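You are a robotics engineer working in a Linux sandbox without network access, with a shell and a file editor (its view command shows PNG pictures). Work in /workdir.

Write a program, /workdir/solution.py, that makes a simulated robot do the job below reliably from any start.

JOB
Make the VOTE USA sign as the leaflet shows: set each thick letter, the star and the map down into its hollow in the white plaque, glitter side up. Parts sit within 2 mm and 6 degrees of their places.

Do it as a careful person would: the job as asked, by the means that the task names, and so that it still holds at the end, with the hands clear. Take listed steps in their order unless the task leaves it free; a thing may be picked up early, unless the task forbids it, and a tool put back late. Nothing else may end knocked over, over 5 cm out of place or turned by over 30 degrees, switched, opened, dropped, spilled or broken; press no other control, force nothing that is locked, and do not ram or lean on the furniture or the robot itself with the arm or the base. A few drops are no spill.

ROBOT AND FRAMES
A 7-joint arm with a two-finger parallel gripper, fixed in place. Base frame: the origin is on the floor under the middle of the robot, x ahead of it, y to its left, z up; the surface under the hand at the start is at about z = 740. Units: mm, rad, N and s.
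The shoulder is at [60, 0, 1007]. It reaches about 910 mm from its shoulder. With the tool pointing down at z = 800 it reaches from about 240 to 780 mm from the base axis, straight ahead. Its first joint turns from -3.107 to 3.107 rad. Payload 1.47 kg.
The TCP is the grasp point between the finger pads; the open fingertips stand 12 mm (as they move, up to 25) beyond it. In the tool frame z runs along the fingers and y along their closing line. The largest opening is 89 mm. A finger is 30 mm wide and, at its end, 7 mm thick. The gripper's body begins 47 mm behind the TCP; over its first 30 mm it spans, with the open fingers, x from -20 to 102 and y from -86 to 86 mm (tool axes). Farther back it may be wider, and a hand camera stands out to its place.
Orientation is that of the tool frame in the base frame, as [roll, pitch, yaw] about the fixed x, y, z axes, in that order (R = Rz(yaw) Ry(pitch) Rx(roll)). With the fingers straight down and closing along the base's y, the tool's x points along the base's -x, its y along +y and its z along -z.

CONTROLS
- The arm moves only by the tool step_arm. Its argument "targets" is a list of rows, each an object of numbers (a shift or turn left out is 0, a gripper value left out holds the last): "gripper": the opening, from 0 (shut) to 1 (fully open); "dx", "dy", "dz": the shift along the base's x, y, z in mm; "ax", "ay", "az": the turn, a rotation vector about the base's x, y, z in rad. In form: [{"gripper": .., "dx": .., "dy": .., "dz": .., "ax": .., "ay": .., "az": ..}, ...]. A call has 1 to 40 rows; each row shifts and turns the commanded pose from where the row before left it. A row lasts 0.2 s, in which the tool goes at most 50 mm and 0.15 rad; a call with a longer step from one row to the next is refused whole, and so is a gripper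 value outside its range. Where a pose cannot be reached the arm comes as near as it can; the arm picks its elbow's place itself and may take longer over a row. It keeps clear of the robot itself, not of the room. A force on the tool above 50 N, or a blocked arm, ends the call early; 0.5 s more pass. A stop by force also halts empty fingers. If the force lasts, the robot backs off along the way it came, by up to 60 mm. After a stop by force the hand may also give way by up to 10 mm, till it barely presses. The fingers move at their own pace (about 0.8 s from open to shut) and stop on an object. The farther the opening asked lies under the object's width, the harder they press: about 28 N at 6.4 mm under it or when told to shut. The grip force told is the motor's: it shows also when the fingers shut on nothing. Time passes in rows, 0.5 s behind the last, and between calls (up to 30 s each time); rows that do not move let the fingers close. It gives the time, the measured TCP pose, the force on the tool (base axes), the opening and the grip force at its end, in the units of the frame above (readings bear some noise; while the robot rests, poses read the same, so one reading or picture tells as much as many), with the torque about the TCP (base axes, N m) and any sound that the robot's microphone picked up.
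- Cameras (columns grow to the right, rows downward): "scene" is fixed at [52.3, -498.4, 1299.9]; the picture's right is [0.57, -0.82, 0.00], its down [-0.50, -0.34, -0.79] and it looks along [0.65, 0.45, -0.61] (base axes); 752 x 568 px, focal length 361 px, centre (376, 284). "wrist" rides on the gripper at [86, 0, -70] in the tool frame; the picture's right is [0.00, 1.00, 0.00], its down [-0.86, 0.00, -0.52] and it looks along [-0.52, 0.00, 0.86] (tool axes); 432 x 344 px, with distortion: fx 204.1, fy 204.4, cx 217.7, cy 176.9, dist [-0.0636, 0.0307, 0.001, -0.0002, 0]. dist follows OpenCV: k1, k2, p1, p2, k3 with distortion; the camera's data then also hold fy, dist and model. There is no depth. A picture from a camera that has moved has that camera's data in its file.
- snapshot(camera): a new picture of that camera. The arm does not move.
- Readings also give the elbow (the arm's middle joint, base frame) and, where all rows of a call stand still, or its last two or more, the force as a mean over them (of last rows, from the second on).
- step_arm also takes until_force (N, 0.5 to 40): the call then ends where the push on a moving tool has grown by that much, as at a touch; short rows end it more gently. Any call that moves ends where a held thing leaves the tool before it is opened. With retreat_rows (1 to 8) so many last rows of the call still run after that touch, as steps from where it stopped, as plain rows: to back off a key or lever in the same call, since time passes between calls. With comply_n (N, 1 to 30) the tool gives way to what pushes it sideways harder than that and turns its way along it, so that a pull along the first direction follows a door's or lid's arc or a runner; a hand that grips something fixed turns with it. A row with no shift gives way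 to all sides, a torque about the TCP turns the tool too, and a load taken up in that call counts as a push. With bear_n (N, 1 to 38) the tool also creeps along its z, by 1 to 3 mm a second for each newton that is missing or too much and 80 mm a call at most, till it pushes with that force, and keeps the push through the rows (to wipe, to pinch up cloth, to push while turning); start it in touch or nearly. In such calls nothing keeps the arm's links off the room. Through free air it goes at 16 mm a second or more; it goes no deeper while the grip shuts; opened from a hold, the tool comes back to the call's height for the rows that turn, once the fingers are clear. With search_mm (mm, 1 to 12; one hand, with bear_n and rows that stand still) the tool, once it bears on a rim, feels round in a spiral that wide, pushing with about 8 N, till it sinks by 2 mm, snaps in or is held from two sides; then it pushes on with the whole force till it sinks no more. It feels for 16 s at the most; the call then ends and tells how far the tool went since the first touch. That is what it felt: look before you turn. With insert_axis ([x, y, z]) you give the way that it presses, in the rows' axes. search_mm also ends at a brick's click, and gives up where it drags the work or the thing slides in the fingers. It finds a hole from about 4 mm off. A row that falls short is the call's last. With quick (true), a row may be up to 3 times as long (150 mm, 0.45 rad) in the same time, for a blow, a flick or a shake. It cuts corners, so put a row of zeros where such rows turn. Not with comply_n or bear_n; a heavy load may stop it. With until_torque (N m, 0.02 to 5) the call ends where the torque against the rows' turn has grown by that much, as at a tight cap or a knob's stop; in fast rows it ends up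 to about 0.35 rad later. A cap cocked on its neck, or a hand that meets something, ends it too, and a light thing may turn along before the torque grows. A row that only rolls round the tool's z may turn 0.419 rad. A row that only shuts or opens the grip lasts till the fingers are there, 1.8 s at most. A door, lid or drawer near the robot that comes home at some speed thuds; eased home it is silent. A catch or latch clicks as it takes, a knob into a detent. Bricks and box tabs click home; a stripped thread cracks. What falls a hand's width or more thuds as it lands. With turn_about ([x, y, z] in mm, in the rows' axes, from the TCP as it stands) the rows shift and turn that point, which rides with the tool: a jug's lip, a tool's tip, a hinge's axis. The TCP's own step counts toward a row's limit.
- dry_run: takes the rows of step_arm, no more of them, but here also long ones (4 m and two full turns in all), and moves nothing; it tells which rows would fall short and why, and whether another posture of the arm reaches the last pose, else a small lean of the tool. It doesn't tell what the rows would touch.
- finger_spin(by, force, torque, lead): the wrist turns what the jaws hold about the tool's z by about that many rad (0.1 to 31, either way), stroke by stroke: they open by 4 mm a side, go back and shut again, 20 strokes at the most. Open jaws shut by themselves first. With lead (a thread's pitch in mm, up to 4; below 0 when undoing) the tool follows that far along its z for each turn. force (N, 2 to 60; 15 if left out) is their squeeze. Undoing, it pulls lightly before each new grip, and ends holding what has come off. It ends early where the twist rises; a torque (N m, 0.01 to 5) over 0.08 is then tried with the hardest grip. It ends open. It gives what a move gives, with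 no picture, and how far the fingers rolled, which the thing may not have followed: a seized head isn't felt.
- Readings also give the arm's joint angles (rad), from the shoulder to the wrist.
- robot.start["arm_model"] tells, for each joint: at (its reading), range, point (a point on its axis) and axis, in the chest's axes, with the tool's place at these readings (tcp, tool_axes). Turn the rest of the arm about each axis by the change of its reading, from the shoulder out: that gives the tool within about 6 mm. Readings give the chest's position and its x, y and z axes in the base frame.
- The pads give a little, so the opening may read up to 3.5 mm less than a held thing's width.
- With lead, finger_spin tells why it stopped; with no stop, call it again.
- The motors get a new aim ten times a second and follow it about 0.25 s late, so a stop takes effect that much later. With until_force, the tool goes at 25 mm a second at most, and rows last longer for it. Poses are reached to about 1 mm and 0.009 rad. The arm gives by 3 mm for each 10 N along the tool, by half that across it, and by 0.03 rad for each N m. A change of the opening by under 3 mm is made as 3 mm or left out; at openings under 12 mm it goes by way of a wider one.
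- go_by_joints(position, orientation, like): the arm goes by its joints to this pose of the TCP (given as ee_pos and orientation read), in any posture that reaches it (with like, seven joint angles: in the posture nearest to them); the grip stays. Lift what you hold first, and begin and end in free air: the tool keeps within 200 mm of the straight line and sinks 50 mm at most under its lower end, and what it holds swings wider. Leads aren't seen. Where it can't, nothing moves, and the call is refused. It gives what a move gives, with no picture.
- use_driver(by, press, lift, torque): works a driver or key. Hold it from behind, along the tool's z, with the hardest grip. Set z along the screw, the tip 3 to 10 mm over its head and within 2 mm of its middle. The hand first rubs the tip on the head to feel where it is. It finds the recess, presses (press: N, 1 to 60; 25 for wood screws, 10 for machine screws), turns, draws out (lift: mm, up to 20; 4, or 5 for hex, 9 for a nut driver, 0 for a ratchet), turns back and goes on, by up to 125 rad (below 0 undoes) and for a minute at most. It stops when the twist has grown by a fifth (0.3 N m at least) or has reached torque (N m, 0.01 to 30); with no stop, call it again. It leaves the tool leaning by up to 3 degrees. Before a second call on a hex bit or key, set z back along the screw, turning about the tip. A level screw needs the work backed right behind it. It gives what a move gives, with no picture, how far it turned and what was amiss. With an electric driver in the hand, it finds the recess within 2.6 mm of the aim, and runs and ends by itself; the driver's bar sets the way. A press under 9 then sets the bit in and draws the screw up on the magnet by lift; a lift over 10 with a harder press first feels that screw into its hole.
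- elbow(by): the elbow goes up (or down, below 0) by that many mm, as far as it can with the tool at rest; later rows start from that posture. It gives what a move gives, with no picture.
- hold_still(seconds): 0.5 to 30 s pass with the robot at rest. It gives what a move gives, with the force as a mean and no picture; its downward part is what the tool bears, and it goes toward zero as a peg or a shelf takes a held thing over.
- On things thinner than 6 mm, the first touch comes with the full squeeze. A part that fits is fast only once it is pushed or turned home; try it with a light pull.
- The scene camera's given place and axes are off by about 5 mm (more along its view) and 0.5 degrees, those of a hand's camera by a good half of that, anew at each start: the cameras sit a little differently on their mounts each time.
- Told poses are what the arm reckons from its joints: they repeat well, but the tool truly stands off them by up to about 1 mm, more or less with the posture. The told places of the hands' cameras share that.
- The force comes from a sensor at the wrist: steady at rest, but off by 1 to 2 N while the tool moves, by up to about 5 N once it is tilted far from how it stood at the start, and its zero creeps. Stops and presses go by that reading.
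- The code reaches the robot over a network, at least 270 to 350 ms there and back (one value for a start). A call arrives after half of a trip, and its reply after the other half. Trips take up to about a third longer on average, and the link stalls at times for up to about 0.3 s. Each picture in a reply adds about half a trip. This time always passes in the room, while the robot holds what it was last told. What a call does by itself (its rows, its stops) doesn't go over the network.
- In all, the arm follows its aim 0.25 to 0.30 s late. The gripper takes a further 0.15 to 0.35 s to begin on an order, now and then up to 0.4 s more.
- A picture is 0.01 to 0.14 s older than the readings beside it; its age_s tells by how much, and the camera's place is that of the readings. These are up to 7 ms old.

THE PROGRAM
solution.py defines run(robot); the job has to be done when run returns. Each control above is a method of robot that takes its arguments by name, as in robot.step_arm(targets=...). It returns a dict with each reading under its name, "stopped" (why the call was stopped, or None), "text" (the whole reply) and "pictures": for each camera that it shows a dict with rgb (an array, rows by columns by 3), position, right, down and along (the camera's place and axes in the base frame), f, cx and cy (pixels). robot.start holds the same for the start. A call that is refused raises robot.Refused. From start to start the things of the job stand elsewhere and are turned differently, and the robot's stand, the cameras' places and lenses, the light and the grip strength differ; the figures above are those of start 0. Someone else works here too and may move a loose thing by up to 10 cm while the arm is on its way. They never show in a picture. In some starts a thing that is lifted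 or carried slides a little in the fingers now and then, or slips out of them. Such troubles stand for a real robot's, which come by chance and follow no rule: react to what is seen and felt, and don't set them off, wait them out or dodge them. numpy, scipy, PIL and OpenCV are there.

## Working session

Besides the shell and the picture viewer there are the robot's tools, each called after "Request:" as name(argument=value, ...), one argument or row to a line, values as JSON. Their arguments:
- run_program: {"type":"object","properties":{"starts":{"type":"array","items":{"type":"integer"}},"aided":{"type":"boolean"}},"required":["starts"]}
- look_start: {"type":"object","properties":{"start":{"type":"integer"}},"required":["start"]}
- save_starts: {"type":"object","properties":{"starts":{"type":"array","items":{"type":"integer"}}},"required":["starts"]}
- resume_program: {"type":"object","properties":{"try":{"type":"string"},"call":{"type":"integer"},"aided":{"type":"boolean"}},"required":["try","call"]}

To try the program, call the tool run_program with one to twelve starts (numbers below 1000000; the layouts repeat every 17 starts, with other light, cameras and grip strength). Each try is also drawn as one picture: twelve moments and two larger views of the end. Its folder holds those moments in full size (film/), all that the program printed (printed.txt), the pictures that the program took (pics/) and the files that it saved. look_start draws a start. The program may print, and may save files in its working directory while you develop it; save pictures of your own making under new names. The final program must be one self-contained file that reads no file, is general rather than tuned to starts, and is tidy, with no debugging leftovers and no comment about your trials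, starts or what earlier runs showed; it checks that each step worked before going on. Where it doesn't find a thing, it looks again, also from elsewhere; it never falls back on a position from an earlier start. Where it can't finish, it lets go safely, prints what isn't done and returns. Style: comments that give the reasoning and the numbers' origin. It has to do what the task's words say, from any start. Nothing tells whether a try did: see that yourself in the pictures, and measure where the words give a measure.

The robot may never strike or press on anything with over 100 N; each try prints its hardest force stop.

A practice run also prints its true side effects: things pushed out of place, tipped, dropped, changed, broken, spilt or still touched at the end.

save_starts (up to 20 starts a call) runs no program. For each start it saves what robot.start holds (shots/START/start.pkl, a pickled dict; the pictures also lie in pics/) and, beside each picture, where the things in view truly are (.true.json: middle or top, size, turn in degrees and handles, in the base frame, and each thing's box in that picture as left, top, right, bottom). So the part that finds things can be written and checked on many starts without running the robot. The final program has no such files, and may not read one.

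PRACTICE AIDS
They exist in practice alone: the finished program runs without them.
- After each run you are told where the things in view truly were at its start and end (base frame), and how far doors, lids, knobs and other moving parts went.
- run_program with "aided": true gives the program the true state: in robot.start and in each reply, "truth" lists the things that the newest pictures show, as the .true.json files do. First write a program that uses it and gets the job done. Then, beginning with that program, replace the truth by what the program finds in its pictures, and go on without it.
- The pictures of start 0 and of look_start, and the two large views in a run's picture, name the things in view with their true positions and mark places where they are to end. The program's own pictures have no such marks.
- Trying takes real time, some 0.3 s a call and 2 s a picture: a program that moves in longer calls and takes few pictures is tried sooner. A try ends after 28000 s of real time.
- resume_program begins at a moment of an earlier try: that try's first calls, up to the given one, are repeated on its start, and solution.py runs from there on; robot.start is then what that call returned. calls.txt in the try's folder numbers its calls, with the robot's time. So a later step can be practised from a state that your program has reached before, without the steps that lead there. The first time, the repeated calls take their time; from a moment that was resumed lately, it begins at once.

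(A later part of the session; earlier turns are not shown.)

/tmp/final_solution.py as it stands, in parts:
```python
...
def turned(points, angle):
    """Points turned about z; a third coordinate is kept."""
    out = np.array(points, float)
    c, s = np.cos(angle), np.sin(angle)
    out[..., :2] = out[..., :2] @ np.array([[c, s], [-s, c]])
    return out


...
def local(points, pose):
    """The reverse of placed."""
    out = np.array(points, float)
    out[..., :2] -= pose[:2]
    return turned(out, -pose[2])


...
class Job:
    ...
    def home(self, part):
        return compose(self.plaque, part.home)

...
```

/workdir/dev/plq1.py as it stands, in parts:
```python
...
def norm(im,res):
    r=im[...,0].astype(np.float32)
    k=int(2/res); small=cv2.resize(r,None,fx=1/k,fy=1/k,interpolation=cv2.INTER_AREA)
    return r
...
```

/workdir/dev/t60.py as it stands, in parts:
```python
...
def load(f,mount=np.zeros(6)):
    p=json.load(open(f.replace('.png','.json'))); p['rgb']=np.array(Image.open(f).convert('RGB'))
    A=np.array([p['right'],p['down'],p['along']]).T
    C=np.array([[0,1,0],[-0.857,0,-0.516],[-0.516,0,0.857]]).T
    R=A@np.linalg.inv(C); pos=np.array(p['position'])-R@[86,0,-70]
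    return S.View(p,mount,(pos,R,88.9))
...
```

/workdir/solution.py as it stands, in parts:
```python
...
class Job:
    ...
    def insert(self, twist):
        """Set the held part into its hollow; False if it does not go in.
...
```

Request:
run_program(
  starts=[737,738,739,740,741,742,743,744,745,746,747,748],
)

```text
start 737: the program ran to its end; ended at 1021 s after 614 calls; force stops 0; side effects: none; picture: runs/057_start737/film.png
truly, at the start (base frame, mm): sign plaque middle [413.0, 354.0, 749.0], turned 37.0 degrees; thick v letter middle [534.0, 233.0, 748.0], turned -107.0 degrees; thick o letter middle [728.0, 18.0, 748.0], turned -73.0 degrees; thick t letter middle [615.0, 166.0, 748.0], turned -148.0 degrees; thick e letter middle [589.0, 87.0, 748.0], turned 10.0 degrees; thick u letter middle [596.0, 272.0, 748.0], turned 161.0 degrees; thick s letter middle [839.0, 165.0, 748.0], turned 125.0 degrees; thick a letter middle [464.0, 153.0, 748.0], turned 164.0 degrees; thick red star middle [769.0, 143.0, 748.0], turned -50.0 degrees; thick glitter map inlay middle [686.0, 127.0, 748.0], turned -56.0 degrees; door middle [334.0, -546.0, 999.0], turned to 0.0 degrees (shut 0.0, open 100.0)
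truly, at the end (base frame, mm): sign plaque middle [413.0, 354.0, 749.0], turned 37.0 degrees; thick v letter middle [316.0, 321.0, 760.0], turned 37.0 degrees; thick o letter middle [356.0, 352.0, 760.0], turned -86.0 degrees; thick t letter middle [396.0, 381.0, 760.0], turned 37.0 degrees; thick e letter middle [429.0, 406.0, 760.0], turned 37.0 degrees; thick u letter middle [356.0, 271.0, 760.0], turned 37.0 degrees; thick s letter middle [391.0, 297.0, 760.0], turned -143.0 degrees; thick a letter middle [429.0, 326.0, 760.0], turned 38.0 degrees; thick red star middle [469.0, 437.0, 760.0], turned 37.0 degrees; thick glitter map inlay middle [494.0, 375.0, 760.0], turned 36.0 degrees; thumb nut middle [212.0, 481.0, 746.0], turned -45.0 degrees; thumb nut middle [156.0, 508.0, 746.0], turned -45.0 degrees; clamp frame middle [258.0, 597.0, 757.0], turned -43.0 degrees; frame rest middle [258.0, 597.0, 746.0], turned -45.0 degrees; thumb nut middle [130.0, 564.0, 746.0], turned -45.0 degrees; sign leaflet middle [708.0, 418.0, 873.0], turned -45.0 degrees
truly, parts that move: door turns from 0 (shut) to 100 (open) degrees: 0 at the start, 0 to 0 on the way, 0 at the end
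All nine parts sit in their hollows.

start 738: the program ran to its end; ended at 754 s after 451 calls; force stops 0; side effects: none; picture: runs/057_start738/film.png
truly, at the start (base frame, mm): sign plaque middle [387.0, 344.0, 749.0], turned -45.0 degrees; thick v letter middle [630.0, -45.0, 748.0], turned 49.0 degrees; thick o letter middle [500.0, 5.0, 748.0], turned -70.0 degrees; thick t letter middle [615.0, 141.0, 748.0], turned 34.0 degrees; thick e letter middle [563.0, -71.0, 748.0], turned -70.0 degrees; thick u letter middle [804.0, 148.0, 748.0], turned 6.0 degrees; thick s letter middle [376.0, 132.0, 748.0], turned -25.0 degrees; thick a letter middle [525.0, 203.0, 748.0], turned -36.0 degrees; thick red star middle [656.0, 16.0, 748.0], turned 136.0 degrees; thick glitter map inlay middle [569.0, 60.0, 748.0], turned -53.0 degrees; sign leaflet middle [602.0, 382.0, 873.0], turned -45.0 degrees
truly, at the end (base frame, mm): sign plaque middle [387.0, 344.0, 749.0], turned -45.0 degrees; thick v letter middle [341.0, 436.0, 760.0], turned -45.0 degrees; thick o letter middle [377.0, 399.0, 760.0], turned 35.0 degrees; thick t letter middle [411.0, 364.0, 760.0], turned -46.0 degrees; thick e letter middle [441.0, 335.0, 760.0], turned -45.0 degrees; thick u letter middle [296.0, 389.0, 760.0], turned -46.0 degrees; thick s letter middle [327.0, 358.0, 760.0], turned -46.0 degrees; thick a letter middle [362.0, 324.0, 760.0], turned -45.0 degrees; thick red star middle [477.0, 299.0, 760.0], turned -45.0 degrees; thick glitter map inlay middle [418.0, 267.0, 760.0], turned -45.0 degrees; sign leaflet middle [602.0, 382.0, 873.0], turned -45.0 degrees; thumb nut middle [105.0, 446.0, 746.0], turned -45.0 degrees; clamp frame middle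 [152.0, 562.0, 757.0], turned -43.0 degrees; frame rest middle [152.0, 562.0, 746.0], turned -45.0 degrees; thumb nut middle [50.0, 473.0, 746.0], turned -45.0 degrees; thumb nut middle [23.0, 528.0, 746.0], turned -45.0 degrees
All nine parts sit in their hollows.

start 739: the program ran to its end; ended at 737 s after 436 calls; force stops 0; side effects: none; picture: runs/057_start739/film.png
truly, at the start (base frame, mm): sign plaque middle [302.0, 364.0, 749.0], turned 141.0 degrees; thick v letter middle [649.0, 25.0, 748.0], turned 74.0 degrees; thick o letter middle [515.0, 171.0, 748.0], turned -22.0 degrees; thick t letter middle [722.0, 91.0, 748.0], turned 131.0 degrees; thick e letter middle [580.0, -37.0, 748.0], turned -41.0 degrees; thick u letter middle [653.0, 157.0, 748.0], turned 20.0 degrees; thick s letter middle [481.0, 29.0, 748.0], turned -109.0 degrees; thick a letter middle [272.0, 184.0, 748.0], turned -163.0 degrees; thick red star middle [402.0, 189.0, 748.0], turned 82.0 degrees; thick glitter map inlay middle [568.0, 72.0, 748.0], turned -138.0 degrees
truly, at the end (base frame, mm): sign plaque middle [302.0, 364.0, 749.0], turned 141.0 degrees; thick v letter middle [357.0, 277.0, 760.0], turned 141.0 degrees; thick o letter middle [318.0, 310.0, 760.0], turned -151.0 degrees; thick t letter middle [280.0, 341.0, 760.0], turned 141.0 degrees; thick e letter middle [247.0, 367.0, 760.0], turned 141.0 degrees; thick u letter middle [396.0, 328.0, 760.0], turned 140.0 degrees; thick s letter middle [363.0, 355.0, 760.0], turned 140.0 degrees; thick a letter middle [325.0, 387.0, 760.0], turned 141.0 degrees; thick red star middle [212.0, 401.0, 760.0], turned -75.0 degrees; thick glitter map inlay middle [264.0, 437.0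, 760.0], turned 141.0 degrees; thumb nut middle [105.0, 446.0, 746.0], turned -45.0 degrees; clamp frame middle [152.0, 562.0, 757.0], turned -43.0 degrees; frame rest middle [152.0, 562.0, 746.0], turned -45.0 degrees; thumb nut middle [50.0, 473.0, 746.0], turned -45.0 degrees; sign leaflet middle [551.0, 411.0, 873.0], turned -45.0 degrees; thumb nut middle [23.0, 528.0, 746.0], turned -45.0 degrees
All nine parts sit in their hollows.

start 740: the program ran to its end; ended at 679 s after 402 calls; force stops 0; side effects: none; picture: runs/057_start740/film.png
truly, at the start (base frame, mm): sign plaque middle [462.0, 365.0, 749.0], turned -31.0 degrees; thick v letter middle [787.0, 33.0, 748.0], turned 108.0 degrees; thick o letter middle [643.0, 13.0, 748.0], turned -6.0 degrees; thick t letter middle [866.0, 123.0, 748.0], turned 27.0 degrees; thick e letter middle [575.0, 64.0, 748.0], turned -122.0 degrees; thick u letter middle [660.0, 217.0, 748.0], turned 142.0 degrees; thick s letter middle [470.0, 163.0, 748.0], turned 120.0 degrees; thick a letter middle [633.0, 149.0, 748.0], turned -101.0 degrees; thick red star middle [716.0, 91.0, 748.0], turned -129.0 degrees; thick glitter map inlay middle [757.0, 163.0, 748.0], turned -49.0 degrees; sign leaflet middle [731.0, 395.0, 873.0], turned -44.0 degrees; thumb nut middle [211.0, 482.0, 746.0], turned -45.0 degrees; clamp frame middle [258.0, 598.0, 757.0], turned -43.0 degrees; frame rest middle [258.0, 598.0, 746.0], turned -45.0 degrees; thumb nut middle [156.0, 508.0, 746.0], turned -45.0 degrees
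truly, at the end (base frame, mm): sign plaque middle [462.0, 365.0, 749.0], turned -31.0 degrees; thick v letter middle [395.0, 443.0, 760.0], turned -31.0 degrees; thick o letter middle [439.0, 416.0, 760.0], turned -7.0 degrees; thick t letter middle [481.0, 391.0, 760.0], turned -31.0 degrees; thick e letter middle [517.0, 370.0, 760.0], turned -31.0 degrees; thick u letter middle [364.0, 387.0, 760.0], turned -31.0 degrees; thick s letter middle [401.0, 365.0, 760.0], turned 149.0 degrees; thick a letter middle [442.0, 339.0, 760.0], turned -31.0 degrees; thick red star middle [561.0, 344.0, 760.0], turned -31.0 degrees; thick glitter map inlay middle [511.0, 298.0, 760.0], turned -31.0 degrees; sign leaflet middle [731.0, 395.0, 873.0], turned -44.0 degrees; thumb nut middle [211.0, 482.0, 746.0], turned -45.0 degrees; clamp frame middle [258.0, 598.0, 757.0], turned -43.0 degrees; frame rest middle [258.0, 598.0, 746.0], turned -45.0 degrees
All nine parts sit in their hollows.

start 741: the program ran to its end; ended at 725 s after 405 calls; force stops 0; side effects: none; picture: runs/057_start741/film.png
truly, at the start (base frame, mm): sign plaque middle [368.0, 403.0, 749.0], turned -45.0 degrees; thick v letter middle [627.0, 88.0, 748.0], turned 129.0 degrees; thick o letter middle [370.0, 199.0, 748.0], turned -16.0 degrees; thick t letter middle [512.0, 228.0, 748.0], turned 122.0 degrees; thick e letter middle [539.0, 2.0, 748.0], turned -13.0 degrees; thick u letter middle [603.0, 202.0, 748.0], turned -151.0 degrees; thick s letter middle [482.0, 164.0, 748.0], turned 17.0 degrees; thick a letter middle [764.0, 311.0, 748.0], turned -38.0 degrees; thick red star middle [684.0, 169.0, 748.0], turned 30.0 degrees; thick glitter map inlay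 middle [560.0, 119.0, 748.0], turned -120.0 degrees; sign leaflet middle [566.0, 488.0, 873.0], turned -45.0 degrees
truly, at the end (base frame, mm): sign plaque middle [368.0, 403.0, 749.0], turned -45.0 degrees; thick v letter middle [321.0, 495.0, 760.0], turned -45.0 degrees; thick o letter middle [357.0, 459.0, 760.0], turned 59.0 degrees; thick t letter middle [392.0, 424.0, 760.0], turned -45.0 degrees; thick e letter middle [422.0, 394.0, 760.0], turned -45.0 degrees; thick u letter middle [277.0, 449.0, 760.0], turned -45.0 degrees; thick s letter middle [308.0, 417.0, 760.0], turned 135.0 degrees; thick a letter middle [342.0, 383.0, 760.0], turned -45.0 degrees; thick red star middle [458.0, 356.0, 760.0], turned -118.0 degrees; thick glitter map inlay middle [399.0, 327.0, 760.0], turned -45.0 degrees; sign leaflet middle [566.0, 488.0, 873.0], turned -45.0 degrees; thumb nut middle [70.0, 552.0, 746.0], turned -45.0 degrees; clamp frame middle [117.0, 668.0, 757.0], turned -43.0 degrees; frame rest middle [117.0, 668.0, 746.0], turned -45.0 degrees; thumb nut middle [15.0, 579.0, 746.0], turned -45.0 degrees; thumb nut middle [-12.0, 634.0, 746.0], turned -45.0 degrees
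All nine parts sit in their hollows.

start 742: the program ran to its end; ended at 859 s after 501 calls; force stops 0; side effects: none; picture: runs/057_start742/film.png
truly, at the start (base frame, mm): sign plaque middle [479.0, 234.0, 749.0], turned -42.0 degrees; thick v letter middle [594.0, 72.0, 748.0], turned 90.0 degrees; thick o letter middle [513.0, -38.0, 748.0], turned -18.0 degrees; thick t letter middle [345.0, 160.0, 748.0], turned -91.0 degrees; thick e letter middle [715.0, -42.0, 748.0], turned -116.0 degrees; thick u letter middle [463.0, 31.0, 748.0], turned -30.0 degrees; thick s letter middle [659.0, 113.0, 748.0], turned -174.0 degrees; thick a letter middle [418.0, 98.0, 748.0], turned 38.0 degrees; thick red star middle [783.0, 101.0, 748.0], turned 9.0 degrees; thick glitter map inlay middle [598.0, -82.0, 748.0], turned 116.0 degrees
truly, at the end (base frame, mm): sign plaque middle [479.0, 234.0, 749.0], turned -42.0 degrees; thick v letter middle [427.0, 324.0, 760.0], turned -41.0 degrees; thick o letter middle [465.0, 290.0, 760.0], turned 152.0 degrees; thick t letter middle [501.0, 257.0, 760.0], turned -42.0 degrees; thick e letter middle [533.0, 229.0, 760.0], turned -42.0 degrees; thick u letter middle [386.0, 274.0, 760.0], turned -42.0 degrees; thick s letter middle [418.0, 246.0, 760.0], turned -42.0 degrees; thick a letter middle [454.0, 213.0, 760.0], turned -42.0 degrees; thick red star middle [571.0, 196.0, 760.0], turned -42.0 degrees; thick glitter map inlay middle [514.0, 160.0, 760.0], turned -42.0 degrees; sign leaflet middle [603.0, 382.0, 873.0], turned -44.0 degrees; thumb nut middle [141.0, 411.0, 746.0], turned -45.0 degrees; clamp frame middle [187.0, 527.0, 757.0], turned -43.0 degrees; frame rest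 middle [187.0, 527.0, 746.0], turned -45.0 degrees; thumb nut middle [86.0, 438.0, 746.0], turned -45.0 degrees
All nine parts sit in their hollows.

start 743: the program ran to its end; ended at 823 s after 498 calls; force stops 0; side effects: none; picture: runs/057_start743/film.png
truly, at the start (base frame, mm): sign plaque middle [446.0, -69.0, 749.0], turned -90.0 degrees; thick v letter middle [339.0, -343.0, 748.0], turned 59.0 degrees; thick o letter middle [361.0, -261.0, 748.0], turned -165.0 degrees; thick t letter middle [484.0, -393.0, 748.0], turned -119.0 degrees; thick e letter middle [507.0, -290.0, 748.0], turned -60.0 degrees; thick u letter middle [409.0, -344.0, 748.0], turned -88.0 degrees; thick s letter middle [321.0, -434.0, 748.0], turned 74.0 degrees; thick a letter middle [400.0, -437.0, 748.0], turned 139.0 degrees; thick red star middle [502.0, -474.0, 748.0], turned 33.0 degrees; thick glitter map inlay middle [323.0, -12.0, 748.0], turned 57.0 degrees; sign leaflet middle [651.0, -145.0, 873.0], turned -90.0 degrees
truly, at the end (base frame, mm): sign plaque middle [446.0, -69.0, 749.0], turned -90.0 degrees; thick v letter middle [478.0, 29.0, 760.0], turned -91.0 degrees; thick o letter middle [478.0, -22.0, 760.0], turned 15.0 degrees; thick t letter middle [478.0, -71.0, 760.0], turned -90.0 degrees; thick e letter middle [479.0, -113.0, 760.0], turned -91.0 degrees; thick u letter middle [414.0, 27.0, 760.0], turned -90.0 degrees; thick s letter middle [414.0, -16.0, 760.0], turned 90.0 degrees; thick a letter middle [414.0, -65.0, 760.0], turned -89.0 degrees; thick red star middle [475.0, -163.0, 760.0], turned 54.0 degrees; thick glitter map inlay middle [415.0, -145.0, 760.0], turned -90.0 degrees; sign leaflet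 middle [651.0, -145.0, 873.0], turned -90.0 degrees; thumb nut middle [340.0, 241.0, 746.0], turned -90.0 degrees; clamp frame middle [455.0, 290.0, 757.0], turned -88.0 degrees; frame rest middle [455.0, 290.0, 746.0], turned -90.0 degrees; thumb nut middle [320.0, 299.0, 746.0], turned -90.0 degrees; thumb nut middle [340.0, 357.0, 746.0], turned -90.0 degrees
All nine parts sit in their hollows.

start 744: the program ran to its end; ended at 829 s after 476 calls; force stops 0; side effects: none; picture: runs/057_start744/film.png
truly, at the start (base frame, mm): sign plaque middle [457.0, 338.0, 749.0], turned -44.0 degrees; thick v letter middle [614.0, 59.0, 748.0], turned -89.0 degrees; thick o letter middle [487.0, 144.0, 748.0], turned 173.0 degrees; thick t letter middle [558.0, 198.0, 748.0], turned 50.0 degrees; thick e letter middle [697.0, 71.0, 748.0], turned -28.0 degrees; thick u letter middle [558.0, 108.0, 748.0], turned -41.0 degrees; thick s letter middle [337.0, 250.0, 748.0], turned -176.0 degrees; thick red star middle [780.0, 123.0, 748.0], turned -17.0 degrees; thick glitter map inlay middle [648.0, 172.0, 748.0], turned 4.0 degrees; thumb nut middle [141.0, 482.0, 746.0], turned -45.0 degrees; thumb nut middle [86.0, 508.0, 746.0], turned -45.0 degrees; clamp frame middle [188.0, 597.0, 757.0], turned -43.0 degrees; frame rest middle [188.0, 597.0, 746.0], turned -45.0 degrees; thumb nut middle [59.0, 564.0, 746.0], turned -45.0 degrees
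truly, at the end (base frame, mm): sign plaque middle [404.0, 384.0, 749.0], turned -45.0 degrees; thick v letter middle [357.0, 477.0, 760.0], turned -45.0 degrees; thick o letter middle [393.0, 441.0, 760.0], turned -52.0 degrees; thick t letter middle [428.0, 406.0, 760.0], turned -45.0 degrees; thick e letter middle [458.0, 376.0, 760.0], turned -44.0 degrees; thick u letter middle [313.0, 430.0, 760.0], turned -45.0 degrees; thick s letter middle [343.0, 399.0, 760.0], turned -46.0 degrees; thick a letter middle [379.0, 364.0, 760.0], turned -45.0 degrees; thick red star middle [491.0, 336.0, 760.0], turned 171.0 degrees; thick glitter map inlay middle [434.0, 308.0, 760.0], turned -45.0 degrees; sign leaflet middle [631.0, 429.0, 873.0], turned -45.0 degrees; thumb nut middle [141.0, 482.0, 746.0], turned -45.0 degrees; clamp frame middle [188.0, 597.0, 757.0], turned -43.0 degrees; frame rest middle [188.0, 597.0, 746.0], turned -45.0 degrees; thumb nut middle [86.0, 508.0, 746.0], turned -45.0 degrees; thumb nut middle [59.0, 564.0, 746.0], turned -45.0 degrees
All nine parts sit in their hollows.

start 745: the program ran to its end; ended at 648 s after 381 calls; force stops 0; side effects: none; picture: runs/057_start745/film.png
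truly, at the start (base frame, mm): sign plaque middle [421.0, -9.0, 749.0], turned -93.0 degrees; thick v letter middle [337.0, -350.0, 748.0], turned -55.0 degrees; thick o letter middle [361.0, -227.0, 748.0], turned -86.0 degrees; thick t letter middle [446.0, -281.0, 748.0], turned 133.0 degrees; thick e letter middle [577.0, -365.0, 748.0], turned 154.0 degrees; thick u letter middle [453.0, -185.0, 748.0], turned 122.0 degrees; thick s letter middle [322.0, -426.0, 748.0], turned -28.0 degrees; thick a letter middle [294.0, -192.0, 748.0], turned -107.0 degrees; thick red star middle [489.0, -383.0, 748.0], turned -45.0 degrees; thick glitter map inlay middle [290.0, -88.0, 748.0], turned 11.0 degrees
truly, at the end (base frame, mm): sign plaque middle [421.0, -9.0, 749.0], turned -93.0 degrees; thick v letter middle [459.0, 87.0, 760.0], turned -93.0 degrees; thick o letter middle [455.0, 36.0, 760.0], turned -155.0 degrees; thick t letter middle [453.0, -13.0, 760.0], turned -92.0 degrees; thick e letter middle [451.0, -54.0, 760.0], turned -93.0 degrees; thick u letter middle [395.0, 89.0, 760.0], turned -93.0 degrees; thick s letter middle [393.0, 46.0, 760.0], turned -93.0 degrees; thick a letter middle [390.0, -3.0, 760.0], turned -93.0 degrees; thick red star middle [445.0, -107.0, 760.0], turned 123.0 degrees; thick glitter map inlay middle [385.0, -83.0, 760.0], turned -93.0 degrees; sign leaflet middle [644.0, -103.0, 873.0], turned -92.0 degrees; thumb nut middle [340.0, 291.0, 746.0], turned -90.0 degrees; clamp frame middle [455.0, 340.0, 757.0], turned -88.0 degrees; frame rest middle [455.0, 340.0, 746.0], turned -90.0 degrees; thumb nut middle [320.0, 349.0, 746.0], turned -90.0 degrees; thumb nut middle [340.0, 407.0, 746.0], turned -90.0 degrees
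All nine parts sit in their hollows.

start 746: the program ran to its end; ended at 1023 s after 612 calls; force stops 0; side effects: none; picture: runs/057_start746/film.png
truly, at the start (base frame, mm): sign plaque middle [497.0, 342.0, 749.0], turned -43.0 degrees; thick v letter middle [804.0, 70.0, 748.0], turned 99.0 degrees; thick o letter middle [650.0, 40.0, 748.0], turned -9.0 degrees; thick t letter middle [696.0, 211.0, 748.0], turned -59.0 degrees; thick e letter middle [469.0, 159.0, 748.0], turned 29.0 degrees; thick u letter middle [709.0, 0.0, 748.0], turned -130.0 degrees; thick s letter middle [606.0, 171.0, 748.0], turned -35.0 degrees; thick a letter middle [552.0, 102.0, 748.0], turned -145.0 degrees; thick red star middle [727.0, 106.0, 748.0], turned -85.0 degrees; thick glitter map inlay middle [866.0, 129.0, 748.0], turned 44.0 degrees; door middle [334.0, -546.0, 999.0], turned to 0.0 degrees (shut 0.0, open 100.0)
truly, at the end (base frame, mm): sign plaque middle [497.0, 342.0, 749.0], turned -43.0 degrees; thick v letter middle [447.0, 433.0, 760.0], turned -42.0 degrees; thick o letter middle [485.0, 398.0, 760.0], turned 152.0 degrees; thick t letter middle [521.0, 365.0, 760.0], turned -43.0 degrees; thick e letter middle [552.0, 336.0, 760.0], turned -43.0 degrees; thick u letter middle [406.0, 384.0, 760.0], turned -43.0 degrees; thick s letter middle [437.0, 355.0, 760.0], turned -43.0 degrees; thick a letter middle [473.0, 322.0, 760.0], turned -43.0 degrees; thick red star middle [589.0, 302.0, 760.0], turned -42.0 degrees; thick glitter map inlay middle [531.0, 268.0, 760.0], turned -43.0 degrees; sign leaflet middle [725.0, 404.0, 873.0], turned -44.0 degrees; thumb nut middle [212.0, 481.0, 746.0], turned -45.0 degrees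; clamp frame middle [258.0, 597.0, 757.0], turned -43.0 degrees; frame rest middle [258.0, 597.0, 746.0], turned -45.0 degrees; thumb nut middle [156.0, 508.0, 746.0], turned -45.0 degrees
truly, parts that move: door turns from 0 (shut) to 100 (open) degrees: 0 at the start, 0 to 0 on the way, 0 at the end
All nine parts sit in their hollows.

start 747: the program ran to its end; ended at 715 s after 418 calls; force stops 0; side effects: none; picture: runs/057_start747/film.png
truly, at the start (base frame, mm): sign plaque middle [349.0, 386.0, 749.0], turned -64.0 degrees; thick v letter middle [546.0, 72.0, 748.0], turned 118.0 degrees; thick o letter middle [687.0, 182.0, 748.0], turned 112.0 degrees; thick t letter middle [425.0, 167.0, 748.0], turned -95.0 degrees; thick e letter middle [750.0, 281.0, 748.0], turned -57.0 degrees; thick u letter middle [466.0, 114.0, 748.0], turned 178.0 degrees; thick s letter middle [575.0, 217.0, 748.0], turned 26.0 degrees; thick a letter middle [634.0, 137.0, 748.0], turned 144.0 degrees; thick red star middle [517.0, 7.0, 748.0], turned 124.0 degrees; thick glitter map inlay middle [481.0, 238.0, 748.0], turned 56.0 degrees
truly, at the end (base frame, mm): sign plaque middle [349.0, 386.0, 749.0], turned -64.0 degrees; thick v letter middle [335.0, 489.0, 760.0], turned -64.0 degrees; thick o letter middle [357.0, 443.0, 760.0], turned -102.0 degrees; thick t letter middle [379.0, 399.0, 760.0], turned -63.0 degrees; thick e letter middle [397.0, 361.0, 760.0], turned -64.0 degrees; thick u letter middle [277.0, 458.0, 760.0], turned -64.0 degrees; thick s letter middle [297.0, 420.0, 760.0], turned 116.0 degrees; thick a letter middle [319.0, 376.0, 760.0], turned -64.0 degrees; thick red star middle [420.0, 315.0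, 760.0], turned -65.0 degrees; thick glitter map inlay middle [354.0, 304.0, 760.0], turned -64.0 degrees; sign leaflet middle [570.0, 479.0, 873.0], turned -45.0 degrees; thumb nut middle [70.0, 552.0, 746.0], turned -45.0 degrees; clamp frame middle [117.0, 668.0, 757.0], turned -43.0 degrees; frame rest middle [117.0, 668.0, 746.0], turned -45.0 degrees; thumb nut middle [15.0, 579.0, 746.0], turned -45.0 degrees; thumb nut middle [-12.0, 634.0, 746.0], turned -45.0 degrees
All nine parts sit in their hollows.

start 748: the program ran to its end; ended at 1074 s after 629 calls; force stops 0; side effects: none; picture: runs/057_start748/film.png
truly, at the start (base frame, mm): sign plaque middle [398.0, 309.0, 749.0], turned -52.0 degrees; thick v letter middle [659.0, -3.0, 748.0], turned -31.0 degrees; thick o letter middle [530.0, 152.0, 748.0], turned 130.0 degrees; thick t letter middle [591.0, 190.0, 748.0], turned 27.0 degrees; thick e letter middle [551.0, -65.0, 748.0], turned -162.0 degrees; thick u letter middle [783.0, 148.0, 748.0], turned -157.0 degrees; thick s letter middle [668.0, 120.0, 748.0], turned -48.0 degrees; thick a letter middle [376.0, 149.0, 748.0], turned 105.0 degrees; thick red star middle [443.0, 60.0, 748.0], turned 103.0 degrees; thick glitter map inlay middle [566.0, 54.0, 748.0], turned -50.0 degrees; sign leaflet middle [602.0, 382.0, 873.0], turned -45.0 degrees
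truly, at the end (base frame, mm): sign plaque middle [398.0, 309.0, 749.0], turned -52.0 degrees; thick v letter middle [364.0, 406.0, 760.0], turned -52.0 degrees; thick o letter middle [395.0, 367.0, 760.0], turned -132.0 degrees; thick t letter middle [425.0, 328.0, 760.0], turned -53.0 degrees; thick e letter middle [450.0, 294.0, 760.0], turned -52.0 degrees; thick u letter middle [314.0, 366.0, 760.0], turned -52.0 degrees; thick s letter middle [341.0, 332.0, 760.0], turned -52.0 degrees; thick a letter middle [370.0, 293.0, 760.0], turned -53.0 degrees; thick red star middle [482.0, 252.0, 760.0], turned -124.0 degrees; thick glitter map inlay middle [420.0, 230.0, 760.0], turned -52.0 degrees; sign leaflet middle [602.0, 382.0, 873.0], turned -45.0 degrees; thumb nut middle [105.0, 446.0, 746.0], turned -45.0 degrees; clamp frame middle [152.0, 562.0, 757.0], turned -43.0 degrees; frame rest middle [152.0, 562.0, 746.0], turned -45.0 degrees; thumb nut middle [50.0, 473.0, 746.0], turned -45.0 degrees; thumb nut middle [23.0, 528.0, 746.0], turned -45.0 degrees
All nine parts sit in their hollows.
```

```bash
cd /workdir && grep -n "^HOVER" solution.py && sed -n '/def after_slip/,/def catch/p;/def rescue/,$p' solution.py && cat > dev/t64.py <<'E'
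import sys, json, glob, numpy as np
sys.path.insert(0,'/workdir/dev')
from t60 import *
for run in sorted(glob.glob('runs/057_*')):
    fs=sorted(glob.glob(run+'/pics/*_wrist.png'),key=lambda f:int(f.split('/')[-1].split('_')[0]))
    print(run,len(fs),' '.join('%.0f'%(load(f).hand[0][2]-740) for f in fs[17:]))
E
python3 dev/t64.py
```

```text
900:HOVER = 70.0  # TCP over the table on the way: a carried part clears seated ones by 10 mm
    def after_slip(self):
        """Note where the held part got lost. If it still hangs in the fingers, set it down first."""
        arm = self.arm
        self.lost[self.hold.part], self.disturbed = arm.position[:2], True
        arm.open_to(0)
        if arm.opening > 4:
            arm.lower_to(self.room.z + fingertip(0))
        self.let_go(arm.opening + 1.5 + 2 * RELEASE)

    def catch(self, part, shape, seen, tilts=SHIFTING_TILTS):
    def rescue(self, part):
        """Find a lost part and bring it nearer to lying on the table; False if it is not found."""
        xy, ruled_out = self.lost[part], []
        self.loose.pop(part, None)
        self.overturned.pop(part, None)
        self.arm.lift_to(self.level)
        self.review_plaque()
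        if np.linalg.norm(xy - self.home(part)[:2]) < 15 and self.is_seated(part):  # it fell into place
            self.seated.append(part)
            del self.lost[part]
            return True
        for turn, centre in enumerate((xy, xy, *placed([[-65, 0], [65, 0]], self.plaque))):
            views, places = [], []
            asides = 45 * unit(0.7 * turn + np.arange(4) * np.pi / 2)
            for view in filter(None, (self.look_down(centre + aside, 30) for aside in asides)):
                views.append(view)
                if self.is_on_table(part, view, centre, places):
                    return True
            closer = places and self.look_down(min(places, key=lambda place: np.linalg.norm(place - centre)))
            if closer and self.is_on_table(part, closer, centre, places):
                return True
            if views and self.fetch(part, views, centre, ruled_out):
                return True
            if turn == 0:  # it may have rolled off
                self.search([part])
            if part in self.loose:
                self.lost[part] = self.loose[part].pose[:2]
                return True
        return False

    # ------------------------------------------------------------ the work

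    def attempt(self, part):
        """Bring a part one step nearer to its hollow; False if nothing can be done for it."""
        last = self.loose[part].pose if part in self.loose else self.plaque
        view = self.locate(part)
        if view is None:  # it may lean, or lie on something
            self.lost.setdefault(part, last[:2])
            return self.rescues[part] < RESCUES
        seen = self.loose[part]
        if part is STAR and self.is_star_face_down(view):
            self.lost[part] = seen.pose[:2]
            axes = Rotation.from_euler("ZY", [seen.pose[2], np.pi]).as_matrix()
            body = Body(np.r_[seen.pose[:2], seen.top - PART_HEIGHT / 2], axes, seen.share)
            return self.turn_up(part, body) or self.move_neighbour(part, seen.pose[:2], 70)
        grip = self.setting_grip(part)
        if grip is None:
            return self.make_room(part, view) or self.move_neighbour(part, seen.pose[:2], 150)
        pose, width, twist = grip
        if self.pick(part, view, pose, width):
            if not self.insert(twist):
                self.put_away(itertools.chain(self.roomy_poses(part, seen, pose, width), [seen.pose]))
                self.review_plaque()
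            else:
                self.confirm(part)
        return True

    def place(self, part):
        """Work on a part until it sits in its hollow; whatever slips out on the way is fetched first."""
        for _ in range(20):
            self.straighten()
            fallen = next((other for other in self.lost if self.rescues[other] < RESCUES), None)
            try:
                if fallen:
                    self.rescues[fallen] += 1
                    if not self.rescue(fallen):
                        self.rescues[fallen] = RESCUES
                elif not self.attempt(part):
                    return
            except Slipped:
                self.after_slip()
            if part in self.seated:
                return

    def check_again(self):
        """Feel the seated parts again, since what fell or was fetched may have loosened one."""
        self.review_plaque()
        for part in list(self.seated):
            self.confirm(part)
        self.disturbed = False

    def work(self):
        self.learn_place()
        self.search(PARTS)
        for turn in range(4):  # a part that was out of reach or out of sight may be found by now
            before = set(self.seated)
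            self.rescues.clear()
            for part in PARTS:
                if part not in self.seated:
                    self.place(part)
            if self.disturbed:
                self.check_again()
            if len(self.seated) == len(PARTS) or (turn > 0 and set(self.seated) == before):
                return

    def withdraw(self):
        """Leave nothing in the fingers, and take the hand up from the work."""
        arm = self.arm
        if self.hold:
            arm.gripped = None
            arm.lower_to(self.room.z + fingertip(0))
            self.let_go(arm.opening + 1.5 + 2 * RELEASE)
        if self.room:
            arm.lift_to(max(self.level, arm.aim[2]))
            self.look_down(self.plaque, 150)


def run(robot):
    job = Job(robot)
    try:
        job.work()
    except Exception as reason:  # whatever it is, the hand has to let go and come clear
        print(f"Stopped: {reason!r}")
    job.withdraw()
    left = [part.name for part in PARTS if part not in job.seated]
    print("Not in the plaque: " + ", ".join(left) if left else "All nine parts sit in their hollows.")
runs/057_start737 108 169 169 169 169 169 69 69 31 69 51 70 70 31 71 52 219 70 70 32 70 52 69 70 33 70 54 70 70 32 70 53 70 70 31 242 122 122 70 71 32 71 54 220 70 70 31 70 52 70 70 33 242 122 122 71 71 31 70 70 32 70 52 70 70 31 242 122 122 70 70 32 70 53 70 70 34 70 55 220 70 70 31 70 52 69 70 32 70 53 220 220
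runs/057_start738 73 170 169 169 169 169 71 71 29 69 70 32 70 53 52 70 69 31 70 52 70 70 34 70 55 69 70 31 70 52 51 70 70 34 70 54 69 70 31 70 53 70 70 32 70 52 70 70 31 70 53 70 70 31 70 52 220
runs/057_start739 69 169 170 169 170 170 170 70 70 33 71 55 70 70 31 70 52 70 70 31 71 52 70 69 31 70 53 70 70 33 70 52 70 70 31 70 53 70 69 32 71 54 70 70 31 69 52 70 70 31 70 52 221
runs/057_start740 74 169 168 169 168 168 68 69 30 69 69 31 70 52 70 69 31 69 51 69 69 32 70 69 30 70 53 70 69 31 70 52 70 69 31 70 52 69 70 31 69 52 70 69 31 69 51 69 69 31 70 52 70 69 30 70 51 220
runs/057_start741 69 168 169 169 169 169 69 68 30 69 50 69 69 31 70 52 70 69 31 70 52 69 69 32 69 52 70 69 31 69 52 70 69 31 70 52 70 70 69 33 69 54 69 69 31 70 52 70 70 31 69 52 219
runs/057_start742 79 170 170 170 170 170 170 70 70 31 70 53 52 70 69 32 69 53 70 70 32 70 53 70 70 26 70 70 31 70 53 70 70 31 70 53 219 69 69 31 70 52 70 70 31 70 52 69 69 31 70 52 70 70 34 71 55 70 69 31 70 53 220
runs/057_start743 77 170 170 170 170 170 170 71 71 32 71 54 53 220 71 70 32 71 53 52 70 70 31 71 53 70 71 32 70 52 70 70 32 70 53 70 70 32 70 53 70 70 32 70 52 70 70 32 71 53 70 70 32 70 53 71 70 32 70 53 220
runs/057_start744 88 302 302 302 302 302 301 301 301 302 302 109 109 109 109 109 169 168 170 170 170 170 69 69 30 70 52 69 69 30 69 51 70 70 31 70 52 69 70 31 69 52 69 69 30 69 52 70 69 30 69 51 69 69 69 31 69 69 31 69 52 70 69 33 70 53 69 69 30 69 51 219
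runs/057_start745 68 170 170 170 170 170 71 71 32 70 53 70 71 32 70 53 70 70 32 70 53 70 70 35 70 56 70 70 32 70 52 70 70 34 70 55 70 70 32 71 53 70 70 31 70 53 69 70 32 71 53 220
runs/057_start746 98 168 167 167 168 168 68 68 28 240 120 120 68 68 32 68 53 52 67 68 29 68 51 218 68 68 29 68 50 67 68 29 68 68 68 29 68 50 67 68 29 239 120 120 120 120 90 68 68 30 68 51 67 67 30 68 51 68 68 30 68 50 67 67 30 68 51 68 68 29 68 49 68 68 29 68 67 29 68 50 218 218
runs/057_start747 70 169 169 169 169 168 69 70 32 70 53 70 70 31 70 52 70 70 32 70 53 70 70 70 69 35 70 56 70 70 32 70 52 70 70 31 70 52 70 70 31 70 52 70 70 31 70 52 71 70 31 70 52 220
runs/057_start748 97 170 170 170 170 169 69 70 31 70 52 70 70 31 70 51 70 70 34 69 55 220 70 69 31 70 51 220 70 70 32 70 53 219 70 70 32 70 54 69 70 31 70 53 52 70 70 34 70 54 69 70 31 70 52 70 69 31 70 52 70 70 31 242 122 121 122 122 92 68 70 32 70 53 70 70 32 70 53 220 220
```

```bash
cd /workdir && cat > dev/t65.py <<'E'
import sys, numpy as np
sys.path.insert(0,'/workdir'); import solution as S
D={737:[(413,354,37),(316,321,37),(356,352,-86),(396,381,37),(429,406,37),(356,271,37),(391,297,-143),(429,326,38),(469,437,37),(494,375,36)],
738:[(387,344,-45),(341,436,-45),(377,399,35),(411,364,-46),(441,335,-45),(296,389,-46),(327,358,-46),(362,324,-45),(477,299,-45),(418,267,-45)],
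739:[(302,364,141),(357,277,141),(318,310,-151),(280,341,141),(247,367,141),(396,328,140),(363,355,140),(325,387,141),(212,401,-75),(264,437,141)],
740:[(462,365,-31),(395,443,-31),(439,416,-7),(481,391,-31),(517,370,-31),(364,387,-31),(401,365,149),(442,339,-31),(561,344,-31),(511,298,-31)],
741:[(368,403,-45),(321,495,-45),(357,459,59),(392,424,-45),(422,394,-45),(277,449,-45),(308,417,135),(342,383,-45),(458,356,-118),(399,327,-45)],
742:[(479,234,-42),(427,324,-41),(465,290,152),(501,257,-42),(533,229,-42),(386,274,-42),(418,246,-42),(454,213,-42),(571,196,-42),(514,160,-42)],
743:[(446,-69,-90),(478,29,-91),(478,-22,15),(478,-71,-90),(479,-113,-91),(414,27,-90),(414,-16,90),(414,-65,-89),(475,-163,54),(415,-145,-90)],
744:[(404,384,-45),(357,477,-45),(393,441,-52),(428,406,-45),(458,376,-44),(313,430,-45),(343,399,-46),(379,364,-45),(491,336,171),(434,308,-45)],
745:[(421,-9,-93),(459,87,-93),(455,36,-155),(453,-13,-92),(451,-54,-93),(395,89,-93),(393,46,-93),(390,-3,-93),(445,-107,123),(385,-83,-93)],
746:[(497,342,-43),(447,433,-42),(485,398,152),(521,365,-43),(552,336,-43),(406,384,-43),(437,355,-43),(473,322,-43),(589,302,-42),(531,268,-43)],
747:[(349,386,-64),(335,489,-64),(357,443,-102),(379,399,-63),(397,361,-64),(277,458,-64),(297,420,116),(319,376,-64),(420,315,-65),(354,304,-64)],
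748:[(398,309,-52),(364,406,-52),(395,367,-132),(425,328,-53),(450,294,-52),(314,366,-52),(341,332,-52),(370,293,-53),(482,252,-124),(420,230,-52)]}
per=dict(O=1e-9,S=180,star=72)
for i,p in enumerate(S.PARTS):
    L=[];A=[]
    for k,v in D.items():
        pl=np.r_[v[0][:2],np.radians(v[0][2])]; q=np.array(v[i+1],float)
        a=q[2]-v[0][2]; P=per.get(p.name,360); A.append((a+P/2)%P-P/2)
        l=S.local(q[:2],pl)
        if p.name=='star': l=l-S.turned(np.array([0,2.2]),np.radians(a))
        L.append(l)
    L=np.array(L); print(p.name,'home',np.round(p.home[:2],1),'mean',L.mean(0).round(1),'max dev %.1f'%np.linalg.norm(L-L.mean(0),axis=1).max(),'max ang %.0f'%np.abs(A).max())
E
python3 dev/t65.py
```

```text
V home [-98.2  32. ] mean [-98.1  32.4] max dev 0.9 max ang 1
O home [-47.1  31.8] mean [-47.   32.2] max dev 1.2 max ang 0
T home [ 2. 32.] mean [ 2.1 32.2] max dev 1.3 max ang 1
E home [43.8 32.1] mean [44.1 32.3] max dev 0.9 max ang 1
U home [-96.1 -32.2] mean [-96.1 -31.8] max dev 1.3 max ang 1
S home [-53.  -32.1] mean [-52.9 -31.8] max dev 1.1 max ang 1
A home [ -4.1 -32.1] mean [ -4.  -31.9] max dev 0.9 max ang 1
star home [95.  29.9] mean [94.8 30.4] max dev 1.3 max ang 1
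map home [ 76. -32.] mean [ 75.9 -31.8] max dev 1.4 max ang 1
```

View /workdir/runs/057_start748/film.png

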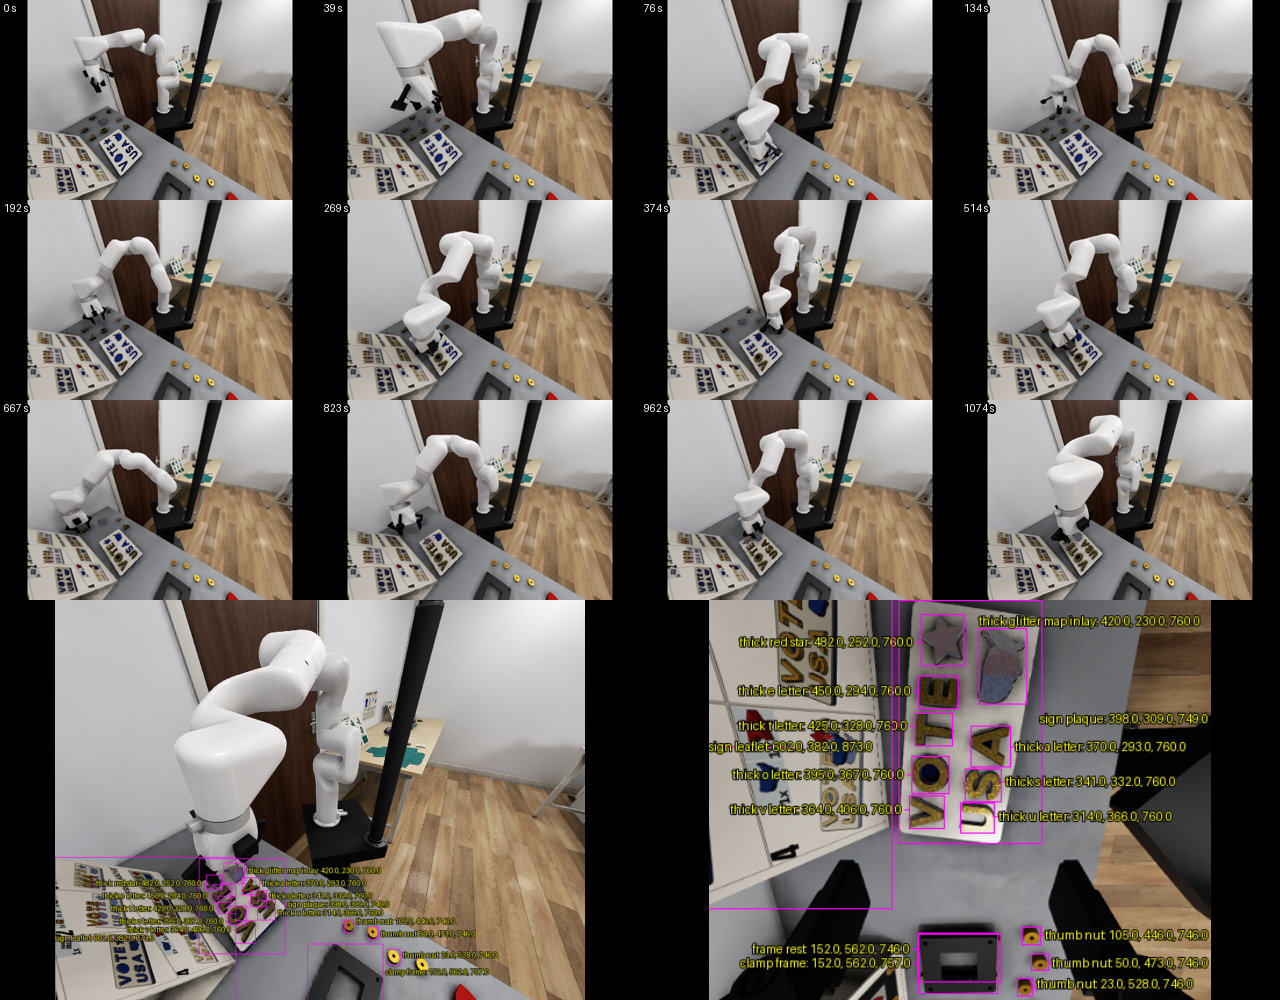

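```bash
cd /workdir && cmp solution.py runs/057_start748/solution.py && echo "same as tested" && python3 -m py_compile solution.py && cat runs/057_*/printed.txt | sort | uniq -c
```

```text
same as tested
     12 All nine parts sit in their hollows.
```

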